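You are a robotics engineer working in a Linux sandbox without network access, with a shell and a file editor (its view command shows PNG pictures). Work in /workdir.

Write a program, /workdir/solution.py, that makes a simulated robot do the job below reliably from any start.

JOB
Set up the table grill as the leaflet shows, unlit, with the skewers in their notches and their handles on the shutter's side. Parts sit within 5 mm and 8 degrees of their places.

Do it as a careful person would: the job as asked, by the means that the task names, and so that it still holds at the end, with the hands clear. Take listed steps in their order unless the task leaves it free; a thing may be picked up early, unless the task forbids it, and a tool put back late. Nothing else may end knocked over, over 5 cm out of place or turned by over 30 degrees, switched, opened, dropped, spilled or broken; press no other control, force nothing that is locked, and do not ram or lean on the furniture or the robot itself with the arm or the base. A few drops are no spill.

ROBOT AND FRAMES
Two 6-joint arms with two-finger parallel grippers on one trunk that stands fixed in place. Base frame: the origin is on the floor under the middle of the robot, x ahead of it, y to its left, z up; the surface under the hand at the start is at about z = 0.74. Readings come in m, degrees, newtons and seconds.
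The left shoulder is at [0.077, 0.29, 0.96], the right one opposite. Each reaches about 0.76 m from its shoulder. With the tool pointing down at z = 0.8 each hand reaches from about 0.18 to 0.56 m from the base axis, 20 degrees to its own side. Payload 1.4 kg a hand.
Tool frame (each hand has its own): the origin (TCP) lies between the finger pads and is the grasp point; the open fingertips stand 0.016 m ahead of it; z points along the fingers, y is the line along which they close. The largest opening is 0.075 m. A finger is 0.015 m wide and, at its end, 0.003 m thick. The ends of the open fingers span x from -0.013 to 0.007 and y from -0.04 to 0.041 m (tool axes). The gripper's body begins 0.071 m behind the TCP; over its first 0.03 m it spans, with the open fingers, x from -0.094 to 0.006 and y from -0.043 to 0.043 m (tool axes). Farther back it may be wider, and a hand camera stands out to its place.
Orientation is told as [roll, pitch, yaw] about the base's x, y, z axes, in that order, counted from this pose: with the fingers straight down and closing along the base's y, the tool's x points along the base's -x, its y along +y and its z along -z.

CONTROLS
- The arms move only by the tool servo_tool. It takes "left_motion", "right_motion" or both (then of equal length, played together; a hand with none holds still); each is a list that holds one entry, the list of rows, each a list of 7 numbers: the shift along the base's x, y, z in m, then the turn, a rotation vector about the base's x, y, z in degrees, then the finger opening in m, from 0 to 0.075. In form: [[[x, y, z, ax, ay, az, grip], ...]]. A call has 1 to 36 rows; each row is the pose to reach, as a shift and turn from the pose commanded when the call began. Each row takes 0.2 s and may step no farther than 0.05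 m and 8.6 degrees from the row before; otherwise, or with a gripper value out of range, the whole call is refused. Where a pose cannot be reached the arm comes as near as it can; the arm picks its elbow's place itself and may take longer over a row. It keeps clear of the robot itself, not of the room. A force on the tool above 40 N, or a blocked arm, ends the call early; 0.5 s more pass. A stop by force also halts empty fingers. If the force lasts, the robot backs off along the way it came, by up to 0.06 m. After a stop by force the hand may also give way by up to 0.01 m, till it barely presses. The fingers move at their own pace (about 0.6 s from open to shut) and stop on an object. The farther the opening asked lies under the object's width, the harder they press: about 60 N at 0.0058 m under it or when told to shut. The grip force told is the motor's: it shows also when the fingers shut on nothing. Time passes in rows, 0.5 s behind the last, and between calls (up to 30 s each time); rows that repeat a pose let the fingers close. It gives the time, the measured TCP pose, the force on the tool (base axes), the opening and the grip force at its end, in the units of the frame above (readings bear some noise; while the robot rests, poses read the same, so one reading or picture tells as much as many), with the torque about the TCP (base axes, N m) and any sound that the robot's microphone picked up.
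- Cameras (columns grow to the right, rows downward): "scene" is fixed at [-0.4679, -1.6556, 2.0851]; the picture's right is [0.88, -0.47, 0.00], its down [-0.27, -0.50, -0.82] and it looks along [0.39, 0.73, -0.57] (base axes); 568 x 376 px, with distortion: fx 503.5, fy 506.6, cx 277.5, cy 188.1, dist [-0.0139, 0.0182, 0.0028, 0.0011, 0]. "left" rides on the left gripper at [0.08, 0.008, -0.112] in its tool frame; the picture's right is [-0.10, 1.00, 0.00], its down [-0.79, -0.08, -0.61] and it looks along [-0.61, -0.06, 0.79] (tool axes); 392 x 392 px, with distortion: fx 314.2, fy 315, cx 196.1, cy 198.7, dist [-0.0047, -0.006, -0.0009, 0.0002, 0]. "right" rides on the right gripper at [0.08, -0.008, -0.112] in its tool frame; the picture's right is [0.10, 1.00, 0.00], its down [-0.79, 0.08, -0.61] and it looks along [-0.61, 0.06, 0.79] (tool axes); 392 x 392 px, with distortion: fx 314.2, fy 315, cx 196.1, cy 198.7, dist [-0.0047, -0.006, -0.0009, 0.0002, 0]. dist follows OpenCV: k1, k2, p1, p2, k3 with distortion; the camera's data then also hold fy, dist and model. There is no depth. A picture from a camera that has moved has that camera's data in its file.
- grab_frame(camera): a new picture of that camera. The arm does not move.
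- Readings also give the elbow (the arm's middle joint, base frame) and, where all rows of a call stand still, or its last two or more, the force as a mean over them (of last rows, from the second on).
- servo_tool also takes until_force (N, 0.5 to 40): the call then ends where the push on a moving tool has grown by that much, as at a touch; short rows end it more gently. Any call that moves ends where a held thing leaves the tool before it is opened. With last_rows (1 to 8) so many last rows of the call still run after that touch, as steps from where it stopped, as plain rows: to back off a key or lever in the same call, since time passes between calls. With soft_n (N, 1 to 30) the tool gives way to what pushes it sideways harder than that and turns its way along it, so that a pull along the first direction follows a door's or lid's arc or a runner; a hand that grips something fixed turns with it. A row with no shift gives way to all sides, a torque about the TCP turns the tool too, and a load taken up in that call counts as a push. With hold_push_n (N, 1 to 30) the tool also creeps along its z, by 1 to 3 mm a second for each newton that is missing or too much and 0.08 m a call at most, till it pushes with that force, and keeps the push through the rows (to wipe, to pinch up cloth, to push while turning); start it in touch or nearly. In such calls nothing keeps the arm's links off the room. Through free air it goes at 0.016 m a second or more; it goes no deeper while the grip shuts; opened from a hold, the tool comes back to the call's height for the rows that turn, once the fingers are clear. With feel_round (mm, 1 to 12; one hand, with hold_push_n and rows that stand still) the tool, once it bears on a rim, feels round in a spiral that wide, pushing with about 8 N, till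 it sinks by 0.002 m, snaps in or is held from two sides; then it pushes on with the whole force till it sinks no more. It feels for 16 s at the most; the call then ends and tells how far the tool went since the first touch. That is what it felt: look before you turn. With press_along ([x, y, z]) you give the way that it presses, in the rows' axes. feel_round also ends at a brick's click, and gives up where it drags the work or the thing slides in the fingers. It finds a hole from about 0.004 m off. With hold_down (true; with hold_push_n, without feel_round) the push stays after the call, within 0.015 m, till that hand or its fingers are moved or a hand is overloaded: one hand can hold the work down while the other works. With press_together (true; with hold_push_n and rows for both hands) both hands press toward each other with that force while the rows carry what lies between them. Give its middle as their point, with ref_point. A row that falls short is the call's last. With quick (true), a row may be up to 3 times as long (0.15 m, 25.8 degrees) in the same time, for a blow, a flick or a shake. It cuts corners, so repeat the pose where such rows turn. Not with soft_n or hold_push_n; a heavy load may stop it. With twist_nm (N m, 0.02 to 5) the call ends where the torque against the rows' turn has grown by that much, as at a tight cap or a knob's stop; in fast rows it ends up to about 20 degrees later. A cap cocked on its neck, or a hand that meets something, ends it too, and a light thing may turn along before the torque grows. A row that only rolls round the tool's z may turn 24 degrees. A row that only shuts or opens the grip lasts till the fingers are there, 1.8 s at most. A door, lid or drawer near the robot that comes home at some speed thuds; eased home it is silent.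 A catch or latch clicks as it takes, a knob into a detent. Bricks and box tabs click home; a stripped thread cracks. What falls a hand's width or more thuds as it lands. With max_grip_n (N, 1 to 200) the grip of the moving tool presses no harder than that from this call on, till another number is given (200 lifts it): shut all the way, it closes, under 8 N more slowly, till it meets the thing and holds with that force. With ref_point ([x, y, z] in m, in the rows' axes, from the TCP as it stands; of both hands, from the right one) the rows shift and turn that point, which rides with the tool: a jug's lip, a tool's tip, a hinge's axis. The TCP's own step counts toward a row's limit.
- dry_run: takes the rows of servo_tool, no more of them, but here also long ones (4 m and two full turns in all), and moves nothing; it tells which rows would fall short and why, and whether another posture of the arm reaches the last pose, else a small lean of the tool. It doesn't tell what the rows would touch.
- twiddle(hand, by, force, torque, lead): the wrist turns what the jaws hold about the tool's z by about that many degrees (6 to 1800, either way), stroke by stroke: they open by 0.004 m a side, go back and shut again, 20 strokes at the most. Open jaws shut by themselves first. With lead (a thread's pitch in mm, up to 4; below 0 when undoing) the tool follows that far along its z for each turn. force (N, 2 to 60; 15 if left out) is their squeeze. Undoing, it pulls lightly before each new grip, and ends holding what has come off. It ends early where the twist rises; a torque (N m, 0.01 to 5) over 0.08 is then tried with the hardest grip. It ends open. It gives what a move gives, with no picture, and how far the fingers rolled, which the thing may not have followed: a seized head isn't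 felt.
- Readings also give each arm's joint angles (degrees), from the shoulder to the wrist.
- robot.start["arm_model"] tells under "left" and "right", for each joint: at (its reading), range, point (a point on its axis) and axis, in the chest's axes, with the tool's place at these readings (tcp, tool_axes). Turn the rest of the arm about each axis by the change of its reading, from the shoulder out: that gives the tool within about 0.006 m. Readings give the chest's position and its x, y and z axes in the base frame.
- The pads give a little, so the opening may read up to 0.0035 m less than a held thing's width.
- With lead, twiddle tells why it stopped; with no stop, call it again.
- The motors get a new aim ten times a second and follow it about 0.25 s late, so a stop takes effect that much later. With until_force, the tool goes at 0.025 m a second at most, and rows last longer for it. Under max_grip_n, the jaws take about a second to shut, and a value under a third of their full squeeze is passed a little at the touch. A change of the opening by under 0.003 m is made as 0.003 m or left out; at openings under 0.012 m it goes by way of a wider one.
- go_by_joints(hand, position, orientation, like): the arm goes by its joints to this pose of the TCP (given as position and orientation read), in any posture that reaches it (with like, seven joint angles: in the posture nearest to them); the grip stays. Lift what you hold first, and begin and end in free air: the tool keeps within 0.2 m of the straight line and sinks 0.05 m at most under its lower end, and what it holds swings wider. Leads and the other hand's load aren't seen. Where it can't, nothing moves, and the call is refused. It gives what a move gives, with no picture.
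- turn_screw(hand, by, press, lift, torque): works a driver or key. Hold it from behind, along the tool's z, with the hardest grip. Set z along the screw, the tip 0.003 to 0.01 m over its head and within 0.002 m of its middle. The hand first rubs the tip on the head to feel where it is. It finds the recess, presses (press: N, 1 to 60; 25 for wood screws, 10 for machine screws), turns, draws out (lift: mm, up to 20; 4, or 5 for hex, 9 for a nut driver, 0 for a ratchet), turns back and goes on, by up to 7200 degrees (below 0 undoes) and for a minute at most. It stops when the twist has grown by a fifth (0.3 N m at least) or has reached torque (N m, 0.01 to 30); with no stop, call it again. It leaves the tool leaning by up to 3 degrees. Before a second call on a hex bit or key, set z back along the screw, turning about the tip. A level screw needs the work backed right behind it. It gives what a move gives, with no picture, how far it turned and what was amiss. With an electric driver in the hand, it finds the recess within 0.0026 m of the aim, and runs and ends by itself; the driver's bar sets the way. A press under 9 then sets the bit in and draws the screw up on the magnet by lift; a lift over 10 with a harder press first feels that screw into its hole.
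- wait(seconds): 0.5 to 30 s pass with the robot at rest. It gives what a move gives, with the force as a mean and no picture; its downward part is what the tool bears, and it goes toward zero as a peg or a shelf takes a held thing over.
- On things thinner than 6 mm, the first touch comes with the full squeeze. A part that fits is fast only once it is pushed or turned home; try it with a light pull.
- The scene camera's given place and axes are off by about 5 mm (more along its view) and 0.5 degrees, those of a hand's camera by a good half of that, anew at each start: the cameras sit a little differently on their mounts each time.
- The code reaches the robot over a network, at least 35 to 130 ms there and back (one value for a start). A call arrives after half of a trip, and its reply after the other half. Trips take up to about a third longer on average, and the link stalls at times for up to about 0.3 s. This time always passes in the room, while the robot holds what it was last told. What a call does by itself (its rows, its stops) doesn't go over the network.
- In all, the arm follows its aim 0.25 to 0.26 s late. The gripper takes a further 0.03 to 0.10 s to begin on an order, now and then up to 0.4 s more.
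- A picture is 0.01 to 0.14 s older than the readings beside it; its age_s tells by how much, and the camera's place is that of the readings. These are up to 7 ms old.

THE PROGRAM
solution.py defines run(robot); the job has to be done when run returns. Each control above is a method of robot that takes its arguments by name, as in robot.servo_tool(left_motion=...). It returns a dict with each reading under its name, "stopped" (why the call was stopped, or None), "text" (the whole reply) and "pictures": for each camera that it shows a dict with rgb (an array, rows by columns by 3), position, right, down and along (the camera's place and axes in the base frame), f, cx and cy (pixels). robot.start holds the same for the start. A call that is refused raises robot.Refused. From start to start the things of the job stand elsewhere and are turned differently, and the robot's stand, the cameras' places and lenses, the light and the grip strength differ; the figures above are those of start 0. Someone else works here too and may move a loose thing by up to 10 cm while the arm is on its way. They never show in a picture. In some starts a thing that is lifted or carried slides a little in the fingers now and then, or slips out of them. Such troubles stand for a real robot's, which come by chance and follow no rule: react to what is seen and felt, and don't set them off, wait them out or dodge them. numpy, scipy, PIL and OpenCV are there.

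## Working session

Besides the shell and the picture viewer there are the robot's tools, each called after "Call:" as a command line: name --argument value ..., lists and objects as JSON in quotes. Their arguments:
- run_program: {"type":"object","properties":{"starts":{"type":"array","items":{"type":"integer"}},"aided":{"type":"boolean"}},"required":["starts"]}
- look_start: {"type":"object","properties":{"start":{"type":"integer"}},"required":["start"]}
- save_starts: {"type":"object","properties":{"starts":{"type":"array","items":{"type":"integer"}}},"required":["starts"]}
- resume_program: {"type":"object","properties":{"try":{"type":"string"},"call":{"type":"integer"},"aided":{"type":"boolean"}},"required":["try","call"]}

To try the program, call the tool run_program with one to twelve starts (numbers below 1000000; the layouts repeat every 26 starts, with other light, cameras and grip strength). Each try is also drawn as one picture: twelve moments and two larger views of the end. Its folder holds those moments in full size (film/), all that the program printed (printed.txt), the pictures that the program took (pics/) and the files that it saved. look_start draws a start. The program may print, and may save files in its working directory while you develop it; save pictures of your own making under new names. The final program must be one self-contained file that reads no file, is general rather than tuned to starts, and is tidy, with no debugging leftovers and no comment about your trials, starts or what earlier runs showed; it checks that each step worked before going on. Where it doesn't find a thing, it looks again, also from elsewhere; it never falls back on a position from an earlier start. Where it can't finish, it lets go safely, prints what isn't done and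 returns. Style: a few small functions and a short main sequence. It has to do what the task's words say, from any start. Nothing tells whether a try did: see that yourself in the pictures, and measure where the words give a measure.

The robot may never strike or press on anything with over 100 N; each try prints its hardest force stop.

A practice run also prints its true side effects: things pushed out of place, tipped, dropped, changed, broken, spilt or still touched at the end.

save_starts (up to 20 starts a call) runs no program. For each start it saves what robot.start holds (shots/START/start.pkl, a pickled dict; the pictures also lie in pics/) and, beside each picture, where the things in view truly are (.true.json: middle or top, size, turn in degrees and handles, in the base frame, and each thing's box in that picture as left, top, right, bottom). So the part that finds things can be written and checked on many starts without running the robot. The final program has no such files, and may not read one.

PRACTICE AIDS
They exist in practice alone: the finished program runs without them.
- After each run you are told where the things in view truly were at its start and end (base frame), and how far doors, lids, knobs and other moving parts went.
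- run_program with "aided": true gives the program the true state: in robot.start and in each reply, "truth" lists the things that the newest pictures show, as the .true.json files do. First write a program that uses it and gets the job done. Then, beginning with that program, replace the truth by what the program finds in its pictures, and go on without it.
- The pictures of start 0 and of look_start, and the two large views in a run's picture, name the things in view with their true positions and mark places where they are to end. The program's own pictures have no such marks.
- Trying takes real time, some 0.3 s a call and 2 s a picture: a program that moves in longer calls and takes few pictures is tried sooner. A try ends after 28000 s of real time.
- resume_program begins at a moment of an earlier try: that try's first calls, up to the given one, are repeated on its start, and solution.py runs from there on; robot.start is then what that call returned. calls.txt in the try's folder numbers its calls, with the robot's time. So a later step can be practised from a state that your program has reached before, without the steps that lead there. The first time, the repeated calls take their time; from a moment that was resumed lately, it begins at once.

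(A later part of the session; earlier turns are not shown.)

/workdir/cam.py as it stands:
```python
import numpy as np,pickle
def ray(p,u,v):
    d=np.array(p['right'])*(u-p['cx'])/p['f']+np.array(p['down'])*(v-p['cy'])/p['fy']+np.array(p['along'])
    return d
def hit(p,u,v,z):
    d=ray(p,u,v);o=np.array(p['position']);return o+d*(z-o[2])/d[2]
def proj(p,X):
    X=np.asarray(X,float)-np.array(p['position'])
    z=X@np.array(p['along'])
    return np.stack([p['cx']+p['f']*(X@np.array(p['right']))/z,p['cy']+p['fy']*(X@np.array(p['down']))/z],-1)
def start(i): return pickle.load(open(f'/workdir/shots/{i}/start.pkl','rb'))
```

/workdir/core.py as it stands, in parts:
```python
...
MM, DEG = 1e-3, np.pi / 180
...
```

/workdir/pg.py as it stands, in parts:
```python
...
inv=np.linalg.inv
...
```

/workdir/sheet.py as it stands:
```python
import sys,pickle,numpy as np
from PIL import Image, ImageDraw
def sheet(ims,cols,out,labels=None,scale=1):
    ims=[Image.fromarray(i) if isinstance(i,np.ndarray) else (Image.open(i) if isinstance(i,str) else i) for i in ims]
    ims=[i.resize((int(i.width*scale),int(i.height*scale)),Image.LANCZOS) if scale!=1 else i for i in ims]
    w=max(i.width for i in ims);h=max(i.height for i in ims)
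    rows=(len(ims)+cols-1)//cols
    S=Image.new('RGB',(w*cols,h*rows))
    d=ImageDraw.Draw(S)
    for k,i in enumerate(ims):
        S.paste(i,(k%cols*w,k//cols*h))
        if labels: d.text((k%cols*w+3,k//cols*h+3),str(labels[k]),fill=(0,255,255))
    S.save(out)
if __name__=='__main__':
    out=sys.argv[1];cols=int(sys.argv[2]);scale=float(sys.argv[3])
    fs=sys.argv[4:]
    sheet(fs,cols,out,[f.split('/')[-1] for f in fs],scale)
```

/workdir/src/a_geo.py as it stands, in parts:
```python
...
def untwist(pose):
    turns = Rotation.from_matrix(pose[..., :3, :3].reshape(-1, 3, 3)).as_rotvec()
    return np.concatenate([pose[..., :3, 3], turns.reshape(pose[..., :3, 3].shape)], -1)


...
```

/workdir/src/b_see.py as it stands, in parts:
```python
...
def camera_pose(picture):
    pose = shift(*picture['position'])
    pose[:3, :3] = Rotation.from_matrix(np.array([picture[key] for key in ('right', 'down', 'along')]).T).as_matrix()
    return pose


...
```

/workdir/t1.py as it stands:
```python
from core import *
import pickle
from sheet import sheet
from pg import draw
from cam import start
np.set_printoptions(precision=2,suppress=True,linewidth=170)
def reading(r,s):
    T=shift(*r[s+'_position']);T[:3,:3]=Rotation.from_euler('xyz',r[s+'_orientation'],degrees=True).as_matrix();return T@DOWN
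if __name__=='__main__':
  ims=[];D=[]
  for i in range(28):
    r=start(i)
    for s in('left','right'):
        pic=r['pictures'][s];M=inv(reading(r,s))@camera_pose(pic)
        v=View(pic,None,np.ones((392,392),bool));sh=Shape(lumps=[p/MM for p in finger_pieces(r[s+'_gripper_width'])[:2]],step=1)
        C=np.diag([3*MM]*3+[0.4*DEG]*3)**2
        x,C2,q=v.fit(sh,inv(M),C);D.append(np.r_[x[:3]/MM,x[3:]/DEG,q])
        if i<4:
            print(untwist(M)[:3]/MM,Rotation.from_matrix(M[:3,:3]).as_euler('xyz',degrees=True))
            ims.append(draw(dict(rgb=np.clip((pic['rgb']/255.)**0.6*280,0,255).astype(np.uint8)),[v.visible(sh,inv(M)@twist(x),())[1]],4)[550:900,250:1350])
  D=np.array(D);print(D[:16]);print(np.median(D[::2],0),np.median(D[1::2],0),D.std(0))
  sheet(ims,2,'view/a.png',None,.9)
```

View /workdir/view/a.png

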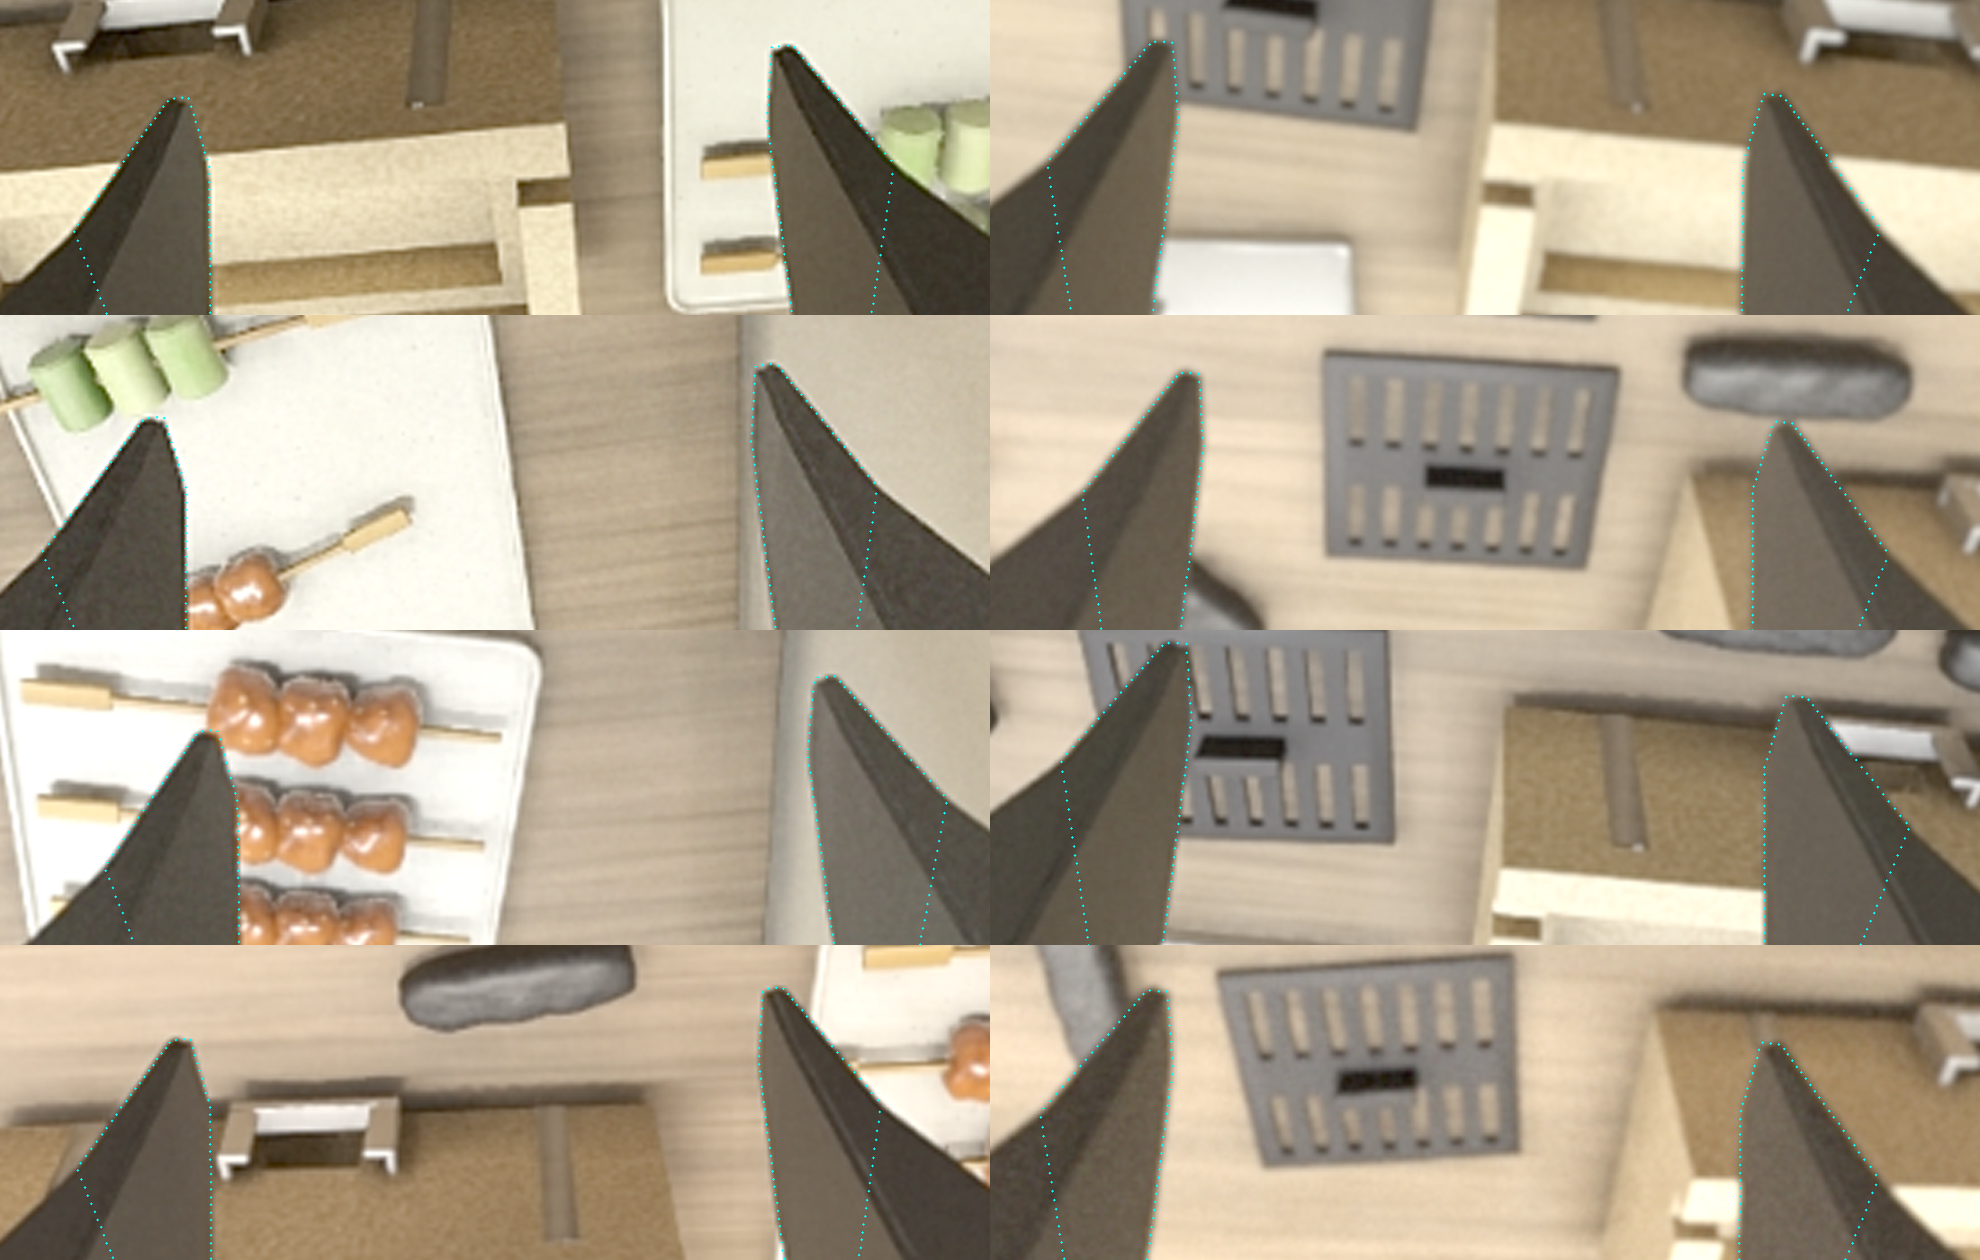

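```bash
cd /workdir; cat > t2.py <<'E'
from t1 import *
L=pickle.load(open('runs/005_start19/log.pkl','rb'))
for s in('left','right'):
    M=np.array([inv(reading(l['read'],s))@camera_pose(l['pic']) for l in L if l['side']==s])
    d=untwist(inv(M[0])@M);print(M[:,:3,3].mean(0)/MM,d.std(0)/np.array([MM]*3+[DEG]*3))
    print((d/np.array([MM]*3+[DEG]*3))[:8])
print({k:v for k,v in L[0]['pic'].items() if k!='rgb'})
A=np.array([[inv(reading(start(i),s))@camera_pose(start(i)['pictures'][s]) for s in('left','right')] for i in range(28)])
print(A[...,:3,3].mean(0)/MM,A[...,:3,3].std(0)/MM)
E
python t2.py; cat e3.py | head -60
```

```text
[  80.45    7.69 -111.77] [0.59 0.4  0.39 0.07 0.05 0.05]
[[ 0.    0.    0.    0.    0.    0.  ]
 [-0.15  0.56  0.46  0.05 -0.03 -0.02]
 [-0.14  0.33  0.21  0.04  0.03  0.  ]
 [-0.19 -0.05  0.46  0.03 -0.01 -0.03]
 [ 0.13  0.05 -0.18  0.08 -0.   -0.02]
 [ 0.66 -0.37  0.17  0.05 -0.02 -0.09]
 [ 0.65 -0.41 -0.06  0.07 -0.04 -0.04]
 [ 1.24  0.41 -0.06  0.19  0.01 -0.  ]]
[  79.88   -8.   -111.75] [0.29 0.32 0.27 0.08 0.06 0.08]
[[-0.    0.    0.   -0.   -0.    0.  ]
 [-0.11 -0.37 -0.15  0.22 -0.   -0.15]
 [-0.1   0.19 -0.12  0.07 -0.09  0.04]
 [-0.06 -0.24 -0.28  0.12 -0.1  -0.01]
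 [-0.22 -0.3  -0.37  0.1  -0.1   0.05]
 [-0.09 -0.29 -0.42  0.04 -0.07  0.11]
 [-0.13  0.18 -0.43 -0.   -0.12 -0.01]
 [ 0.19  0.04 -0.31  0.02 -0.08  0.08]]
{'position': array([0.3 , 0.18, 1.03]), 'right': array([0.49, 0.87, 0.09]), 'down': array([ 0.53, -0.38,  0.76]), 'along': array([ 0.7 , -0.32, -0.64]), 'f': 314.2, 'cx': 196.1, 'cy': 198.7, 'fy': 315.0, 'dist': array([-0.  , -0.01, -0.  ,  0.  ,  0.  ]), 'model': 'radial', 'age_s': 0.119}
[[  79.98    7.97 -111.64]
 [  80.12   -7.84 -111.71]] [[0.51 0.55 0.15]
 [0.34 0.27 0.24]]
from e2 import *
G=flat(0.465,0.113,0.74,-90)
D2=[(i,s,q,T,W,G) for i,s,q,T,W in data]
for i,W,T,H,q,name in pickle.load(open('p2.pkl','rb')):
    if name=='pan':continue
    C=inv(H+np.eye(6))*6+np.diag([2e-4**2]*3+[1e-3**2]*3)
    D2.append((i,L[i]['side'],Q[i],T,np.linalg.cholesky(inv(C)).T,W))
GR={d[0]:grav(d[1],d[2]) for d in D2}
def fit(mode,side):
    def res(x,raw=False):
        out=[];y=x
        for i,s,q,T,W,G in D2:
            if s!=side:continue
            dq=np.radians(y[:6]);
            if 'g' in mode:dq=dq+np.radians(y[12:18])*GR[i]
            if 'b' in mode and i>0 and L[i-1]['side']==s:dq=dq+np.radians(y[18:24])*np.sign(q-Q[i-1])
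            if 'l' in mode:dq=dq+np.radians(y[30:36])*np.tanh(GR[i]/0.05)
            if 's' in mode:dq=dq+y[24:30]*0.01*(q-np.radians([0,25,85,55,0,0]))
            C=pose(*fk(s,q+dq))@MOUNT[s]@se3(np.r_[y[6:9]*1e-3,np.radians(y[9:12])])
            if 'p' in mode:C=se3(np.r_[y[36:39]*1e-3,0,0,0])@C
            if 't' in mode:
                o=pose([.06,.3 if s=='left' else -.3,.96],np.eye(3));C=o@se3(np.r_[0,0,0,np.radians(y[39:41]),0])@inv(o)@C
            E=inv(C)@G@inv(T);e=np.r_[E[:3,3],cv2.Rodrigues(E[:3,:3])[0].ravel()]
            if raw: out.append(np.r_[(app(E,T[:3,3])-T[:3,3])*1e3,np.degrees(e[3:])])
            else: out.append(W@e)
        if raw:return np.array(out)
        return np.r_[np.concatenate(out),(y/np.r_[[3]*6,[3]*3,[1]*3,[1]*6,[1]*6,[3]*6,[1]*6,[10]*3,[2]*2])]
    x=np.zeros(41)
    for it in range(4):
        r=res(x);J=np.stack([(res(x+e*1e-3)-r)/1e-3 for e in np.eye(41)],1);w=1/np.sqrt(1+(r/(4 if it else 100))**2);x-=np.linalg.lstsq(J*w[:,None],r*w,rcond=None)[0]
    e=res(x,True);print(side,mode,'cost',round((res(x)**2).sum()),'n',len(e)*6,'med',np.median(np.abs(e),0)*1.48)
    y=x;print('   off',y[:6],'cam',y[6:12],*[(m,y[k:k+6].round(2).tolist()) for m,k in(('g',12),('b',18),('s',24),('l',30),('p',36)) if m in mode])
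for side in('left','right'):
  for m in('','g','s','p','pt','pg','pgb','pgbsl'):fit(m,side)
```

```bash
cd /workdir; cat > t3.py <<'E'
from t1 import *
ims=[]
for i,s in ((0,'left'),(4,'left'),(9,'left'),(17,'left'),(23,'left'),(3,'right'),(12,'right'),(21,'right')):
    rgb=start(i)['pictures'][s]['rgb'];l=np.log(cv2.GaussianBlur(rgb.astype(np.float32),(0,0),1)+4)
    w=l[...,0]-l[...,2];g=l[...,1]-0.45*l[...,0]-0.55*l[...,2]
    print(np.median(w[:150]),np.median(g[:150]))
    f=lambda a,k:cv2.applyColorMap(np.clip(128+k*(a-np.median(a[:150])),0,255).astype(np.uint8),cv2.COLORMAP_TURBO)[:300,:,::-1]
    ims+=[rgb[:300],f(w,250),f(g,900)]
sheet(ims,6,'view/a.png',None,0.85)
E
python t3.py
```

```text
0.40256524 0.079585075
0.44659448 0.057727456
0.37464428 0.056479096
0.33832192 0.06989813
0.56239057 0.09401429
0.37365437 0.05245745
0.32252932 0.057711422
0.3130207 0.050752997
```

View /workdir/view/a.png

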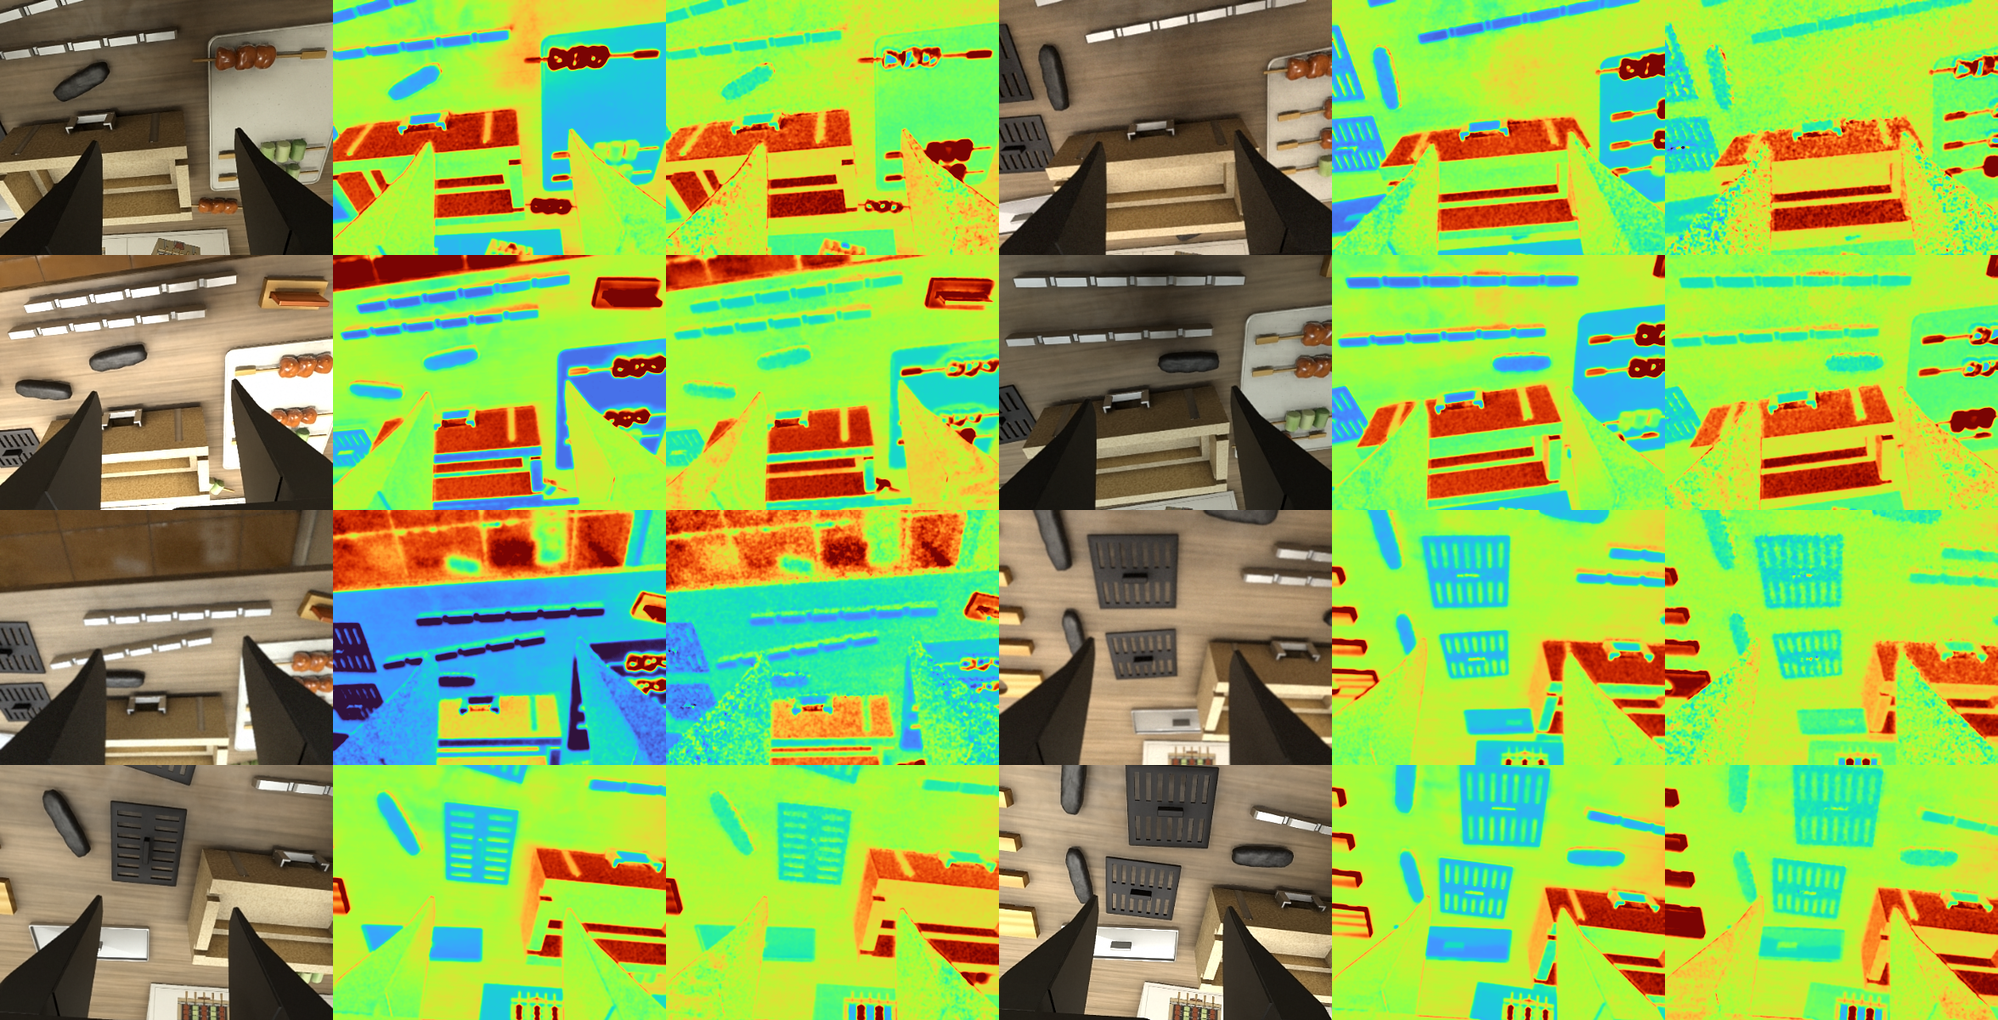

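```bash
cd /workdir; ls; ls src runs; wc -l src/*; cat build.py; cat src/a_geo.py
```

```text
build.py
cam.py
core.py
e1.py
e2.py
e3.py
f1.py
f2.py
g1.py
g2.pkl
g2.py
g3.pkl
g3.py
g4.pkl
g4.py
j1.py
j2.py
kin.py
l1.py
l2.py
l3.py
lib0.py
p1.py
p2.pkl
p2.py
pg.py
pics
plot.py
runs
sheet.py
shots
solution.py
src
start0
t1.py
t2.py
t3.py
truth.py
view
runs:
002_start1
004_start1
005_start19
006_start19
007_start19
007_start3

src:
a_geo.py
b_see.py
  278 src/a_geo.py
  124 src/b_see.py
  402 total
import glob,sys
src=''.join(open(f).read() for f in sorted(glob.glob('/workdir/src/[a-y]_*.py')))
open('/workdir/core.py','w').write(src)
if len(sys.argv)>1:
    open('/workdir/solution.py','w').write(src+''.join('\n\n'+open(f).read() for f in sys.argv[1:] if f!='final'))
"""Sets up the table grill as its leaflet shows.

The hand cameras find every part by fitting its shape to their pictures. The same fits calibrate the arms, so that
grips and placings, which are planned clear of everything around, land within about a millimetre.
Lengths are in metres and angles in radians, except in the tables of measures (millimetres and degrees).
"""
import itertools
from functools import cached_property, lru_cache

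import cv2
import numpy as np
from numpy.linalg import inv, norm
from scipy.spatial.transform import Rotation

MM, DEG = 1e-3, np.pi / 180
TABLE = 0.74
OPEN = 0.075
X, Y, Z = 0, 1, 2
RNG = np.random.default_rng(0)


class Trouble(Exception):
    """A step did not work out."""


# ---------------------------------------------------------------- poses (4 x 4, any number of them at once)

def shift(x=0.0, y=0.0, z=0.0):
    place = np.stack(np.broadcast_arrays(x, y, z), -1)
    pose = np.tile(np.eye(4), place.shape[:-1] + (1, 1))
    pose[..., :3, 3] = place
    return pose


def turn(axis, angle):
    pose = np.tile(np.eye(4), np.shape(angle) + (1, 1))
    i, j = (axis + 1) % 3, (axis + 2) % 3
    pose[..., i, i] = pose[..., j, j] = np.cos(angle)
    pose[..., j, i], pose[..., i, j] = np.sin(angle), -np.sin(angle)
    return pose


def twist(six):
    """The pose made of a shift and a rotation vector."""
    six = np.asarray(six, float)
    pose = shift(six[..., 0], six[..., 1], six[..., 2])
    pose[..., :3, :3] = Rotation.from_rotvec(six[..., 3:].reshape(-1, 3)).as_matrix().reshape(pose[..., :3, :3].shape)
    return pose


def untwist(pose):
    turns = Rotation.from_matrix(pose[..., :3, :3].reshape(-1, 3, 3)).as_rotvec()
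    return np.concatenate([pose[..., :3, 3], turns.reshape(pose[..., :3, 3].shape)], -1)


def apply(pose, points):
    return points @ np.swapaxes(pose[..., :3, :3], -1, -2) + pose[..., None, :3, 3]


def combinations(*choices):
    """One flat array for each list of choices, together holding every combination."""
    return [grid.ravel() for grid in np.meshgrid(*choices, indexing='ij')]


def between(start, end, step=0.01, angle=3 * DEG):
    """The poses of a straight move, without its start."""
    move = untwist(inv(start) @ end)
    count = int(max(norm(move[:3]) / step, norm(move[3:]) / angle)) + 1
    return start @ twist(np.arange(1, count + 1)[:, None] / count * move)


# ---------------------------------------------------------------- shapes

def box_distance(points, boxes):
    """Signed distance of points (..., 3) from each of the boxes (n, 3, 2)."""
    out = np.maximum(boxes[..., 0] - points[..., None, :], points[..., None, :] - boxes[..., 1])
    return norm(np.maximum(out, 0), axis=-1) + np.minimum(out.max(-1), 0)


def box_edges(boxes, step):
    """Points on the outer and inner edges of a union of boxes, with the edges' directions."""
    points, ways = [np.zeros((0, 3))], [np.zeros((0, 3))]
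    for box, axis, a, b in itertools.product(boxes, range(3), (0, 1), (0, 1)):
        way, u, v = np.roll(np.eye(3), -axis, 0)
        count = int(np.ptp(box[axis]) / step + 0.5)
        along = box[axis, 0] + np.ptp(box[axis]) * (np.arange(count) + 0.5) / max(count, 1)
        line = along[:, None] * way + u * box[:, a] + v * box[:, b]
        filled = sum((box_distance(line + 0.2 * MM * (s * u + t * v), boxes) < 0).any(-1)
                     for s in (-1, 1) for t in (-1, 1))
        points.append(line[filled % 2 == 1])
        ways.append(np.tile(way, (len(points[-1]), 1)))
    return np.vstack(points), np.vstack(ways)


def mirrored(boxes, axis):
    """The boxes (x from, x to, y from, y to, z from, z to) and their mirror images."""
    images = np.array(boxes, float).reshape(-1, 3, 2)
    images[:, axis] = -images[:, axis, ::-1]
    return list(boxes) + images.reshape(-1, 6).tolist()


def lump(middle, half, profile, squareness, axis=X):
    """The corners of a rounded body: rings round an axis, scaled as the profile says."""
    angle = np.arange(16) * np.pi / 8
    ring = np.stack([np.cos(angle), np.sin(angle)], 1)
    ring /= norm(ring, squareness, axis=1, keepdims=True)
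    points = [(side * along, *(scale * point)) for along, scale in profile for side in (-1, 1) for point in ring]
    return np.roll(points, axis, 1) * half + middle


class Shape:
    """A union of boxes and rounded lumps, given in millimetres."""

    def __init__(self, boxes=(), lumps=(), step=3):
        self.boxes = np.reshape(boxes, (-1, 3, 2)) * MM
        self.lumps = [np.array(points) * MM for points in lumps]
        self.step = step * MM
        around = np.reshape([np.stack([p.min(0), p.max(0)], 1) for p in self.lumps], (-1, 3, 2))
        self.solids = np.concatenate([self.boxes, around])
        self.cores = np.concatenate([self.boxes, around + np.ptp(around, axis=2)[..., None] * [0.12, -0.12]])
        self.bounds = np.stack([self.solids[..., 0].min(0), self.solids[..., 1].max(0)], 1)
        self.middle = self.bounds.mean(1)

    @cached_property
    def edges(self):
        return box_edges(self.boxes, self.step)

    @cached_property
    def skin(self):
        """Points that stand for the shape in checks for clearance."""
        return np.vstack([box_edges(self.boxes, 5 * MM)[0][::2], *(points[::2] for points in self.lumps)])

    def outline(self, eye):
        """Points on the edges and on the lumps' contours as seen from eye, their directions and their weights."""
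        points, ways = [self.edges[0]], [self.edges[1]]
        for corners in self.lumps:
            sight = np.linalg.svd([corners.mean(0) - eye])[2]
            rays = (corners - eye) @ sight.T
            flat = (rays[:, 1:] / np.abs(rays[:, :1]) * norm(corners.mean(0) - eye)).astype(np.float32)
            ring = cv2.convexHull(flat, returnPoints=False)[:, 0]
            ring = np.r_[ring, ring[0]]
            length = np.r_[0, np.cumsum(norm(np.diff(flat[ring], axis=0), axis=1))]
            along = np.arange(self.step / 2, length[-1], self.step)
            points.append(np.stack([np.interp(along, length, c) for c in corners[ring].T], 1))
            way = np.diff(corners[ring], axis=0)[np.searchsorted(length, along) - 1]
            ways.append(way / norm(way, axis=1, keepdims=True))
        weights = np.where(np.arange(sum(map(len, points))) < len(points[0]), 1.0, 0.25)
        return np.vstack(points), np.vstack(ways), weights


def hidden(points, eye, boxes):
    """Whether a box lies between the eye and each point."""
    way = (eye - points)[..., None, :] + 1e-9
    a, b = (boxes[..., 0] + 1e-4 - points[..., None, :]) / way, (boxes[..., 1] - 1e-4 - points[..., None, :]) / way
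    enter, leave = np.minimum(a, b).max(-1), np.maximum(a, b).min(-1)
    return ((leave > np.maximum(enter, 0.01)) & (enter < 1)).any(-1)


def skewer_shape(piece):
    return Shape([(-70, 66, -2, 2, 8.5, 12.5), (-100, -70, -4.5, 4.5, 8.5, 12.5)],
                 [piece + (x, 0, 10.5) for x in (-23.5, 0, 23.5)], 2.5)


# Each shape stands on z = 0 with its length along x. The grill's shutter side is -y; a skewer's handle is at -x.
SHAPES = {
    'grill': Shape(
        [(-130, 130, -50, 50, 6, 20.5), (-31.9, 31.9, -76.9, -66, 12, 16.6)]
        + mirrored([(-130, 130, 50, 66, 6, 100), (-114, 114, 40, 50, 20.5, 46)], Y)
        + mirrored([(114, 130, -50, 50, 20.5, 86.6), (114, 130, -37.8, 37.8, 86.6, 100), (102, 114, -40, 40, 20.5, 46),
                    (114, 130, 48.2, 50, 86.6, 100), (114, 130, -50, -48.2, 86.6, 100), (84, 96, -66.8, -66, 8, 84),
                    (29.3, 31.9, -76.9, -66, 16.6, 45), (21.1, 29.3, -76.9, -74.4, 16.6, 45)], X), step=4),
    'shutter': Shape([(-28, 28, -3, 3, 0, 45)], step=2),
    'holder': Shape([(-36, 36, -16, 16, 0, 4)] + mirrored([(-36, 36, 4.2, 16, 4, 16)], Y)
                    + mirrored([(29.5, 36, -4.2, 4.2, 4, 16)], X)),
    'pan': Shape([(-100, 100, -38, 38, 0, 2.5), (-18, 18, -2.7, 2.7, 2.5, 24)]
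                 + mirrored([(-100, 100, 36, 38, 2.5, 10)], Y) + mirrored([(98, 100, -36, 36, 2.5, 10)], X)),
    'grate': Shape([(-55, 55, -9.2, 9.2, 0, 5.3), (-15.5, 15.5, -3.6, 3.6, 5.3, 24)]
                   + mirrored([(-55, 55, 40, 48.5, 0, 5.3)], Y)
                   + mirrored([(45.2, 55, -40, 40, 0, 5.3)]
                              + [(x - 4.15, x + 4.15, -40, 40, 0, 5.3) for x in (7.05, 21.15, 35.25)], X)),
    'charcoal': Shape(lumps=[lump((0, 0, 11.5), (42.5, 12.5, 11.5), [(1, .5), (.92, .72), (.7, .94), (.3, 1)], 3)]),
    'rail': Shape([(-130, 130, -4.5, 4.5, 0, 17.5)]
                  + mirrored([(x + 2.6, end - 2.6, -4.5, 4.5, 17.5, 20.5) for x, end in ((0, 44), (44, 88), (88, 132.6))]
                             + [(x + 6, end - 6, -4.5, 4.5, 20.5, 24) for x, end in ((0, 44), (44, 88), (88, 133))], X)),
    'chicken': skewer_shape(lump(0, (12.5, 13.5, 11), [(1, .55), (.75, .88), (.3, 1)], 2.8)),
    'leek': skewer_shape(lump(0, (10.5, 13.5, 10.5), [(1, .93), (.94, 1)], 2, Y)),
    'platter': Shape([(-95, 95, -130, 130, 0, 4)] + mirrored([(-87, 87, 126, 130, 4, 8)], Y)
                     + mirrored([(91, 95, -122, 122, 4, 8)], X), step=6),
    'leaflet': Shape([(-225, 225, 0, 20, -20, 335)]),
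    'wall': Shape([(-900, 0, -900, 900, -100, 900)]),
    'robot': Shape([(-100, 145, -430, 430, 800, 895), (-110, -30, -40, 40, 895, 1700)]
                   + mirrored([(10, 115, 250, 350, 895, 1000)], Y)),
}


class Thing:
    def __init__(self, kind, pose):
        self.kind, self.shape, self.pose = kind, SHAPES[kind], pose

    @property
    def middle(self):
        return apply(self.pose, self.shape.middle[None])[0]


def clearance(points, radii, things):
    """How far each set of balls (..., n, 3) stays from the table and the things; exact up to 3 cm."""
    radii = np.broadcast_to(radii, points.shape[:-1])
    gap = np.minimum(points[..., Z] - TABLE - radii, 0.03)
    flat = points.reshape(-1, 3)
    corners = np.array(list(itertools.product(*zip(flat.min(0) - 0.08, flat.max(0) + 0.08))))
    for thing in things:
        back, bounds = inv(thing.pose), thing.shape.bounds
        reach = apply(back, corners)
        if (reach.min(0) > bounds[:, 1]).any() or (reach.max(0) < bounds[:, 0]).any():
            continue
        local = apply(back, flat).reshape(points.shape)
        out = np.abs(local - thing.shape.middle) - np.ptp(bounds, axis=1) / 2
        near = np.maximum(np.maximum(out[..., X], out[..., Y]), out[..., Z]) - radii < gap.min(-1, keepdims=True).clip(0)
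        gap[near] = np.minimum(gap[near], box_distance(local[near], thing.shape.solids).min(-1) - radii[near])
    return gap.min(-1)


# ---------------------------------------------------------------- the arm and its gripper

DOWN = turn(Y, np.pi)  # the tool pointing straight down, its camera on the robot's side
LINKS = [((0, 0, 0), Z), ((0.02, 0, 0), Y), ((0, 0, 0.264), Y), ((-0.06, 0, 0.245), Y), ((0, 0, 0.0739), X),
         ((0, 0, 0), Z)]
FLANGE = shift(0.0441, 0, 0.1663)
LIMITS = np.array([(-100, -70, 25, -86, -75, -116), (100, 116, 165, 86, 75, 116)]) * DEG
TIP = 16 * MM
# Cross-sections of a finger: z, x from, x to, and y from, y to as counted from the pad.
FINGER = np.array([(16, -5, 6, 0, 2.5), (-11, -29, 6, 0.5, 7.5), (-32, -49, 6, 1, 16), (-45, -70, 6, 1.3, 21),
                   (-53, -94, 6, 1.5, 24), (-70, -94, 6, 1.5, 24)]) * MM


def chain(joints):
    """The frames of the six joints and of the tool, seen from the arm's foot."""
    frames = [np.eye(4)]
    for i, (offset, axis) in enumerate(LINKS):
        frames.append(frames[-1] @ shift(*offset) @ turn(axis, joints[..., i]))
    return frames[1:] + [frames[-1] @ FLANGE]


def solve_joints(tool):
    """The joint angles for tool poses seen from the arm's foot; NaN where the arm is too short."""
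    upper, fore, bend, link = 0.264, np.hypot(0.06, 0.245), np.arctan2(0.06, 0.245), 0.0739
    wrist = (tool @ inv(FLANGE))[..., :3, 3]
    heading = np.arctan2(wrist[..., Y], wrist[..., X])
    hand = turn(Z, -heading) @ tool
    pitch = np.arctan2(hand[..., X, Z], hand[..., Z, Z]) % (2 * np.pi)
    out = np.hypot(wrist[..., X], wrist[..., Y]) - 0.02 - link * np.sin(pitch)
    up = wrist[..., Z] - link * np.cos(pitch)
    cosine = (out ** 2 + up ** 2 - upper ** 2 - fore ** 2) / (2 * upper * fore)
    elbow = np.arccos(np.where(np.abs(cosine) <= 1, cosine, np.nan))
    shoulder = np.arctan2(out, up) - np.arctan2(fore * np.sin(elbow), upper + fore * cosine)
    return np.stack([heading, shoulder, elbow + bend, pitch - shoulder - elbow - bend,
                     -np.arcsin(hand[..., Y, Z].clip(-1, 1)), np.arctan2(hand[..., Y, X], hand[..., Y, Y])], -1)


def finger_pieces(width):
    """The corners of the convex pieces of both fingers, those at the tips first."""
    return [np.array([(x, side * (width / 2 + y), z) for z, *spans in FINGER[i:i + 2]
                      for x in spans[:2] for y in spans[2:]]) for i in range(len(FINGER) - 1) for side in (-1, 1)]


@lru_cache(maxsize=None)
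def hand_balls(width):
    """Points and radii that cover the gripper and its camera, in the tool's frame."""
    balls = []
    for z in np.r_[16:-30:-4, -34:-72:-9] * MM:
        x0, x1, y0, y1 = (np.interp(-z, -FINGER[:, 0], column) for column in FINGER[:, 1:].T)
        for side in (-1, 1):
            balls += [(x, side * (width / 2 + y1), z, 0) for x in np.linspace(x0, x1, int((x1 - x0) / 0.018) + 2)]
            balls += [(x, side * (width / 2 + y0), z, 0) for x in (x0, x1)]
    balls += [(x, y, -0.079, 0.009) for x in np.linspace(-0.086, -0.002, 7) for y in (-0.036, 0, 0.036)]
    balls += [(-0.044, 0, -0.11, 0.035), (-0.044, 0, -0.166, 0.05), (0.087, 0, -0.122, 0.028)]
    balls += [(x, 0, -0.118, 0.008) for x in (0, 0.02, 0.04, 0.06)]
    return np.array(balls)[:, :3], np.array(balls)[:, 3]
```

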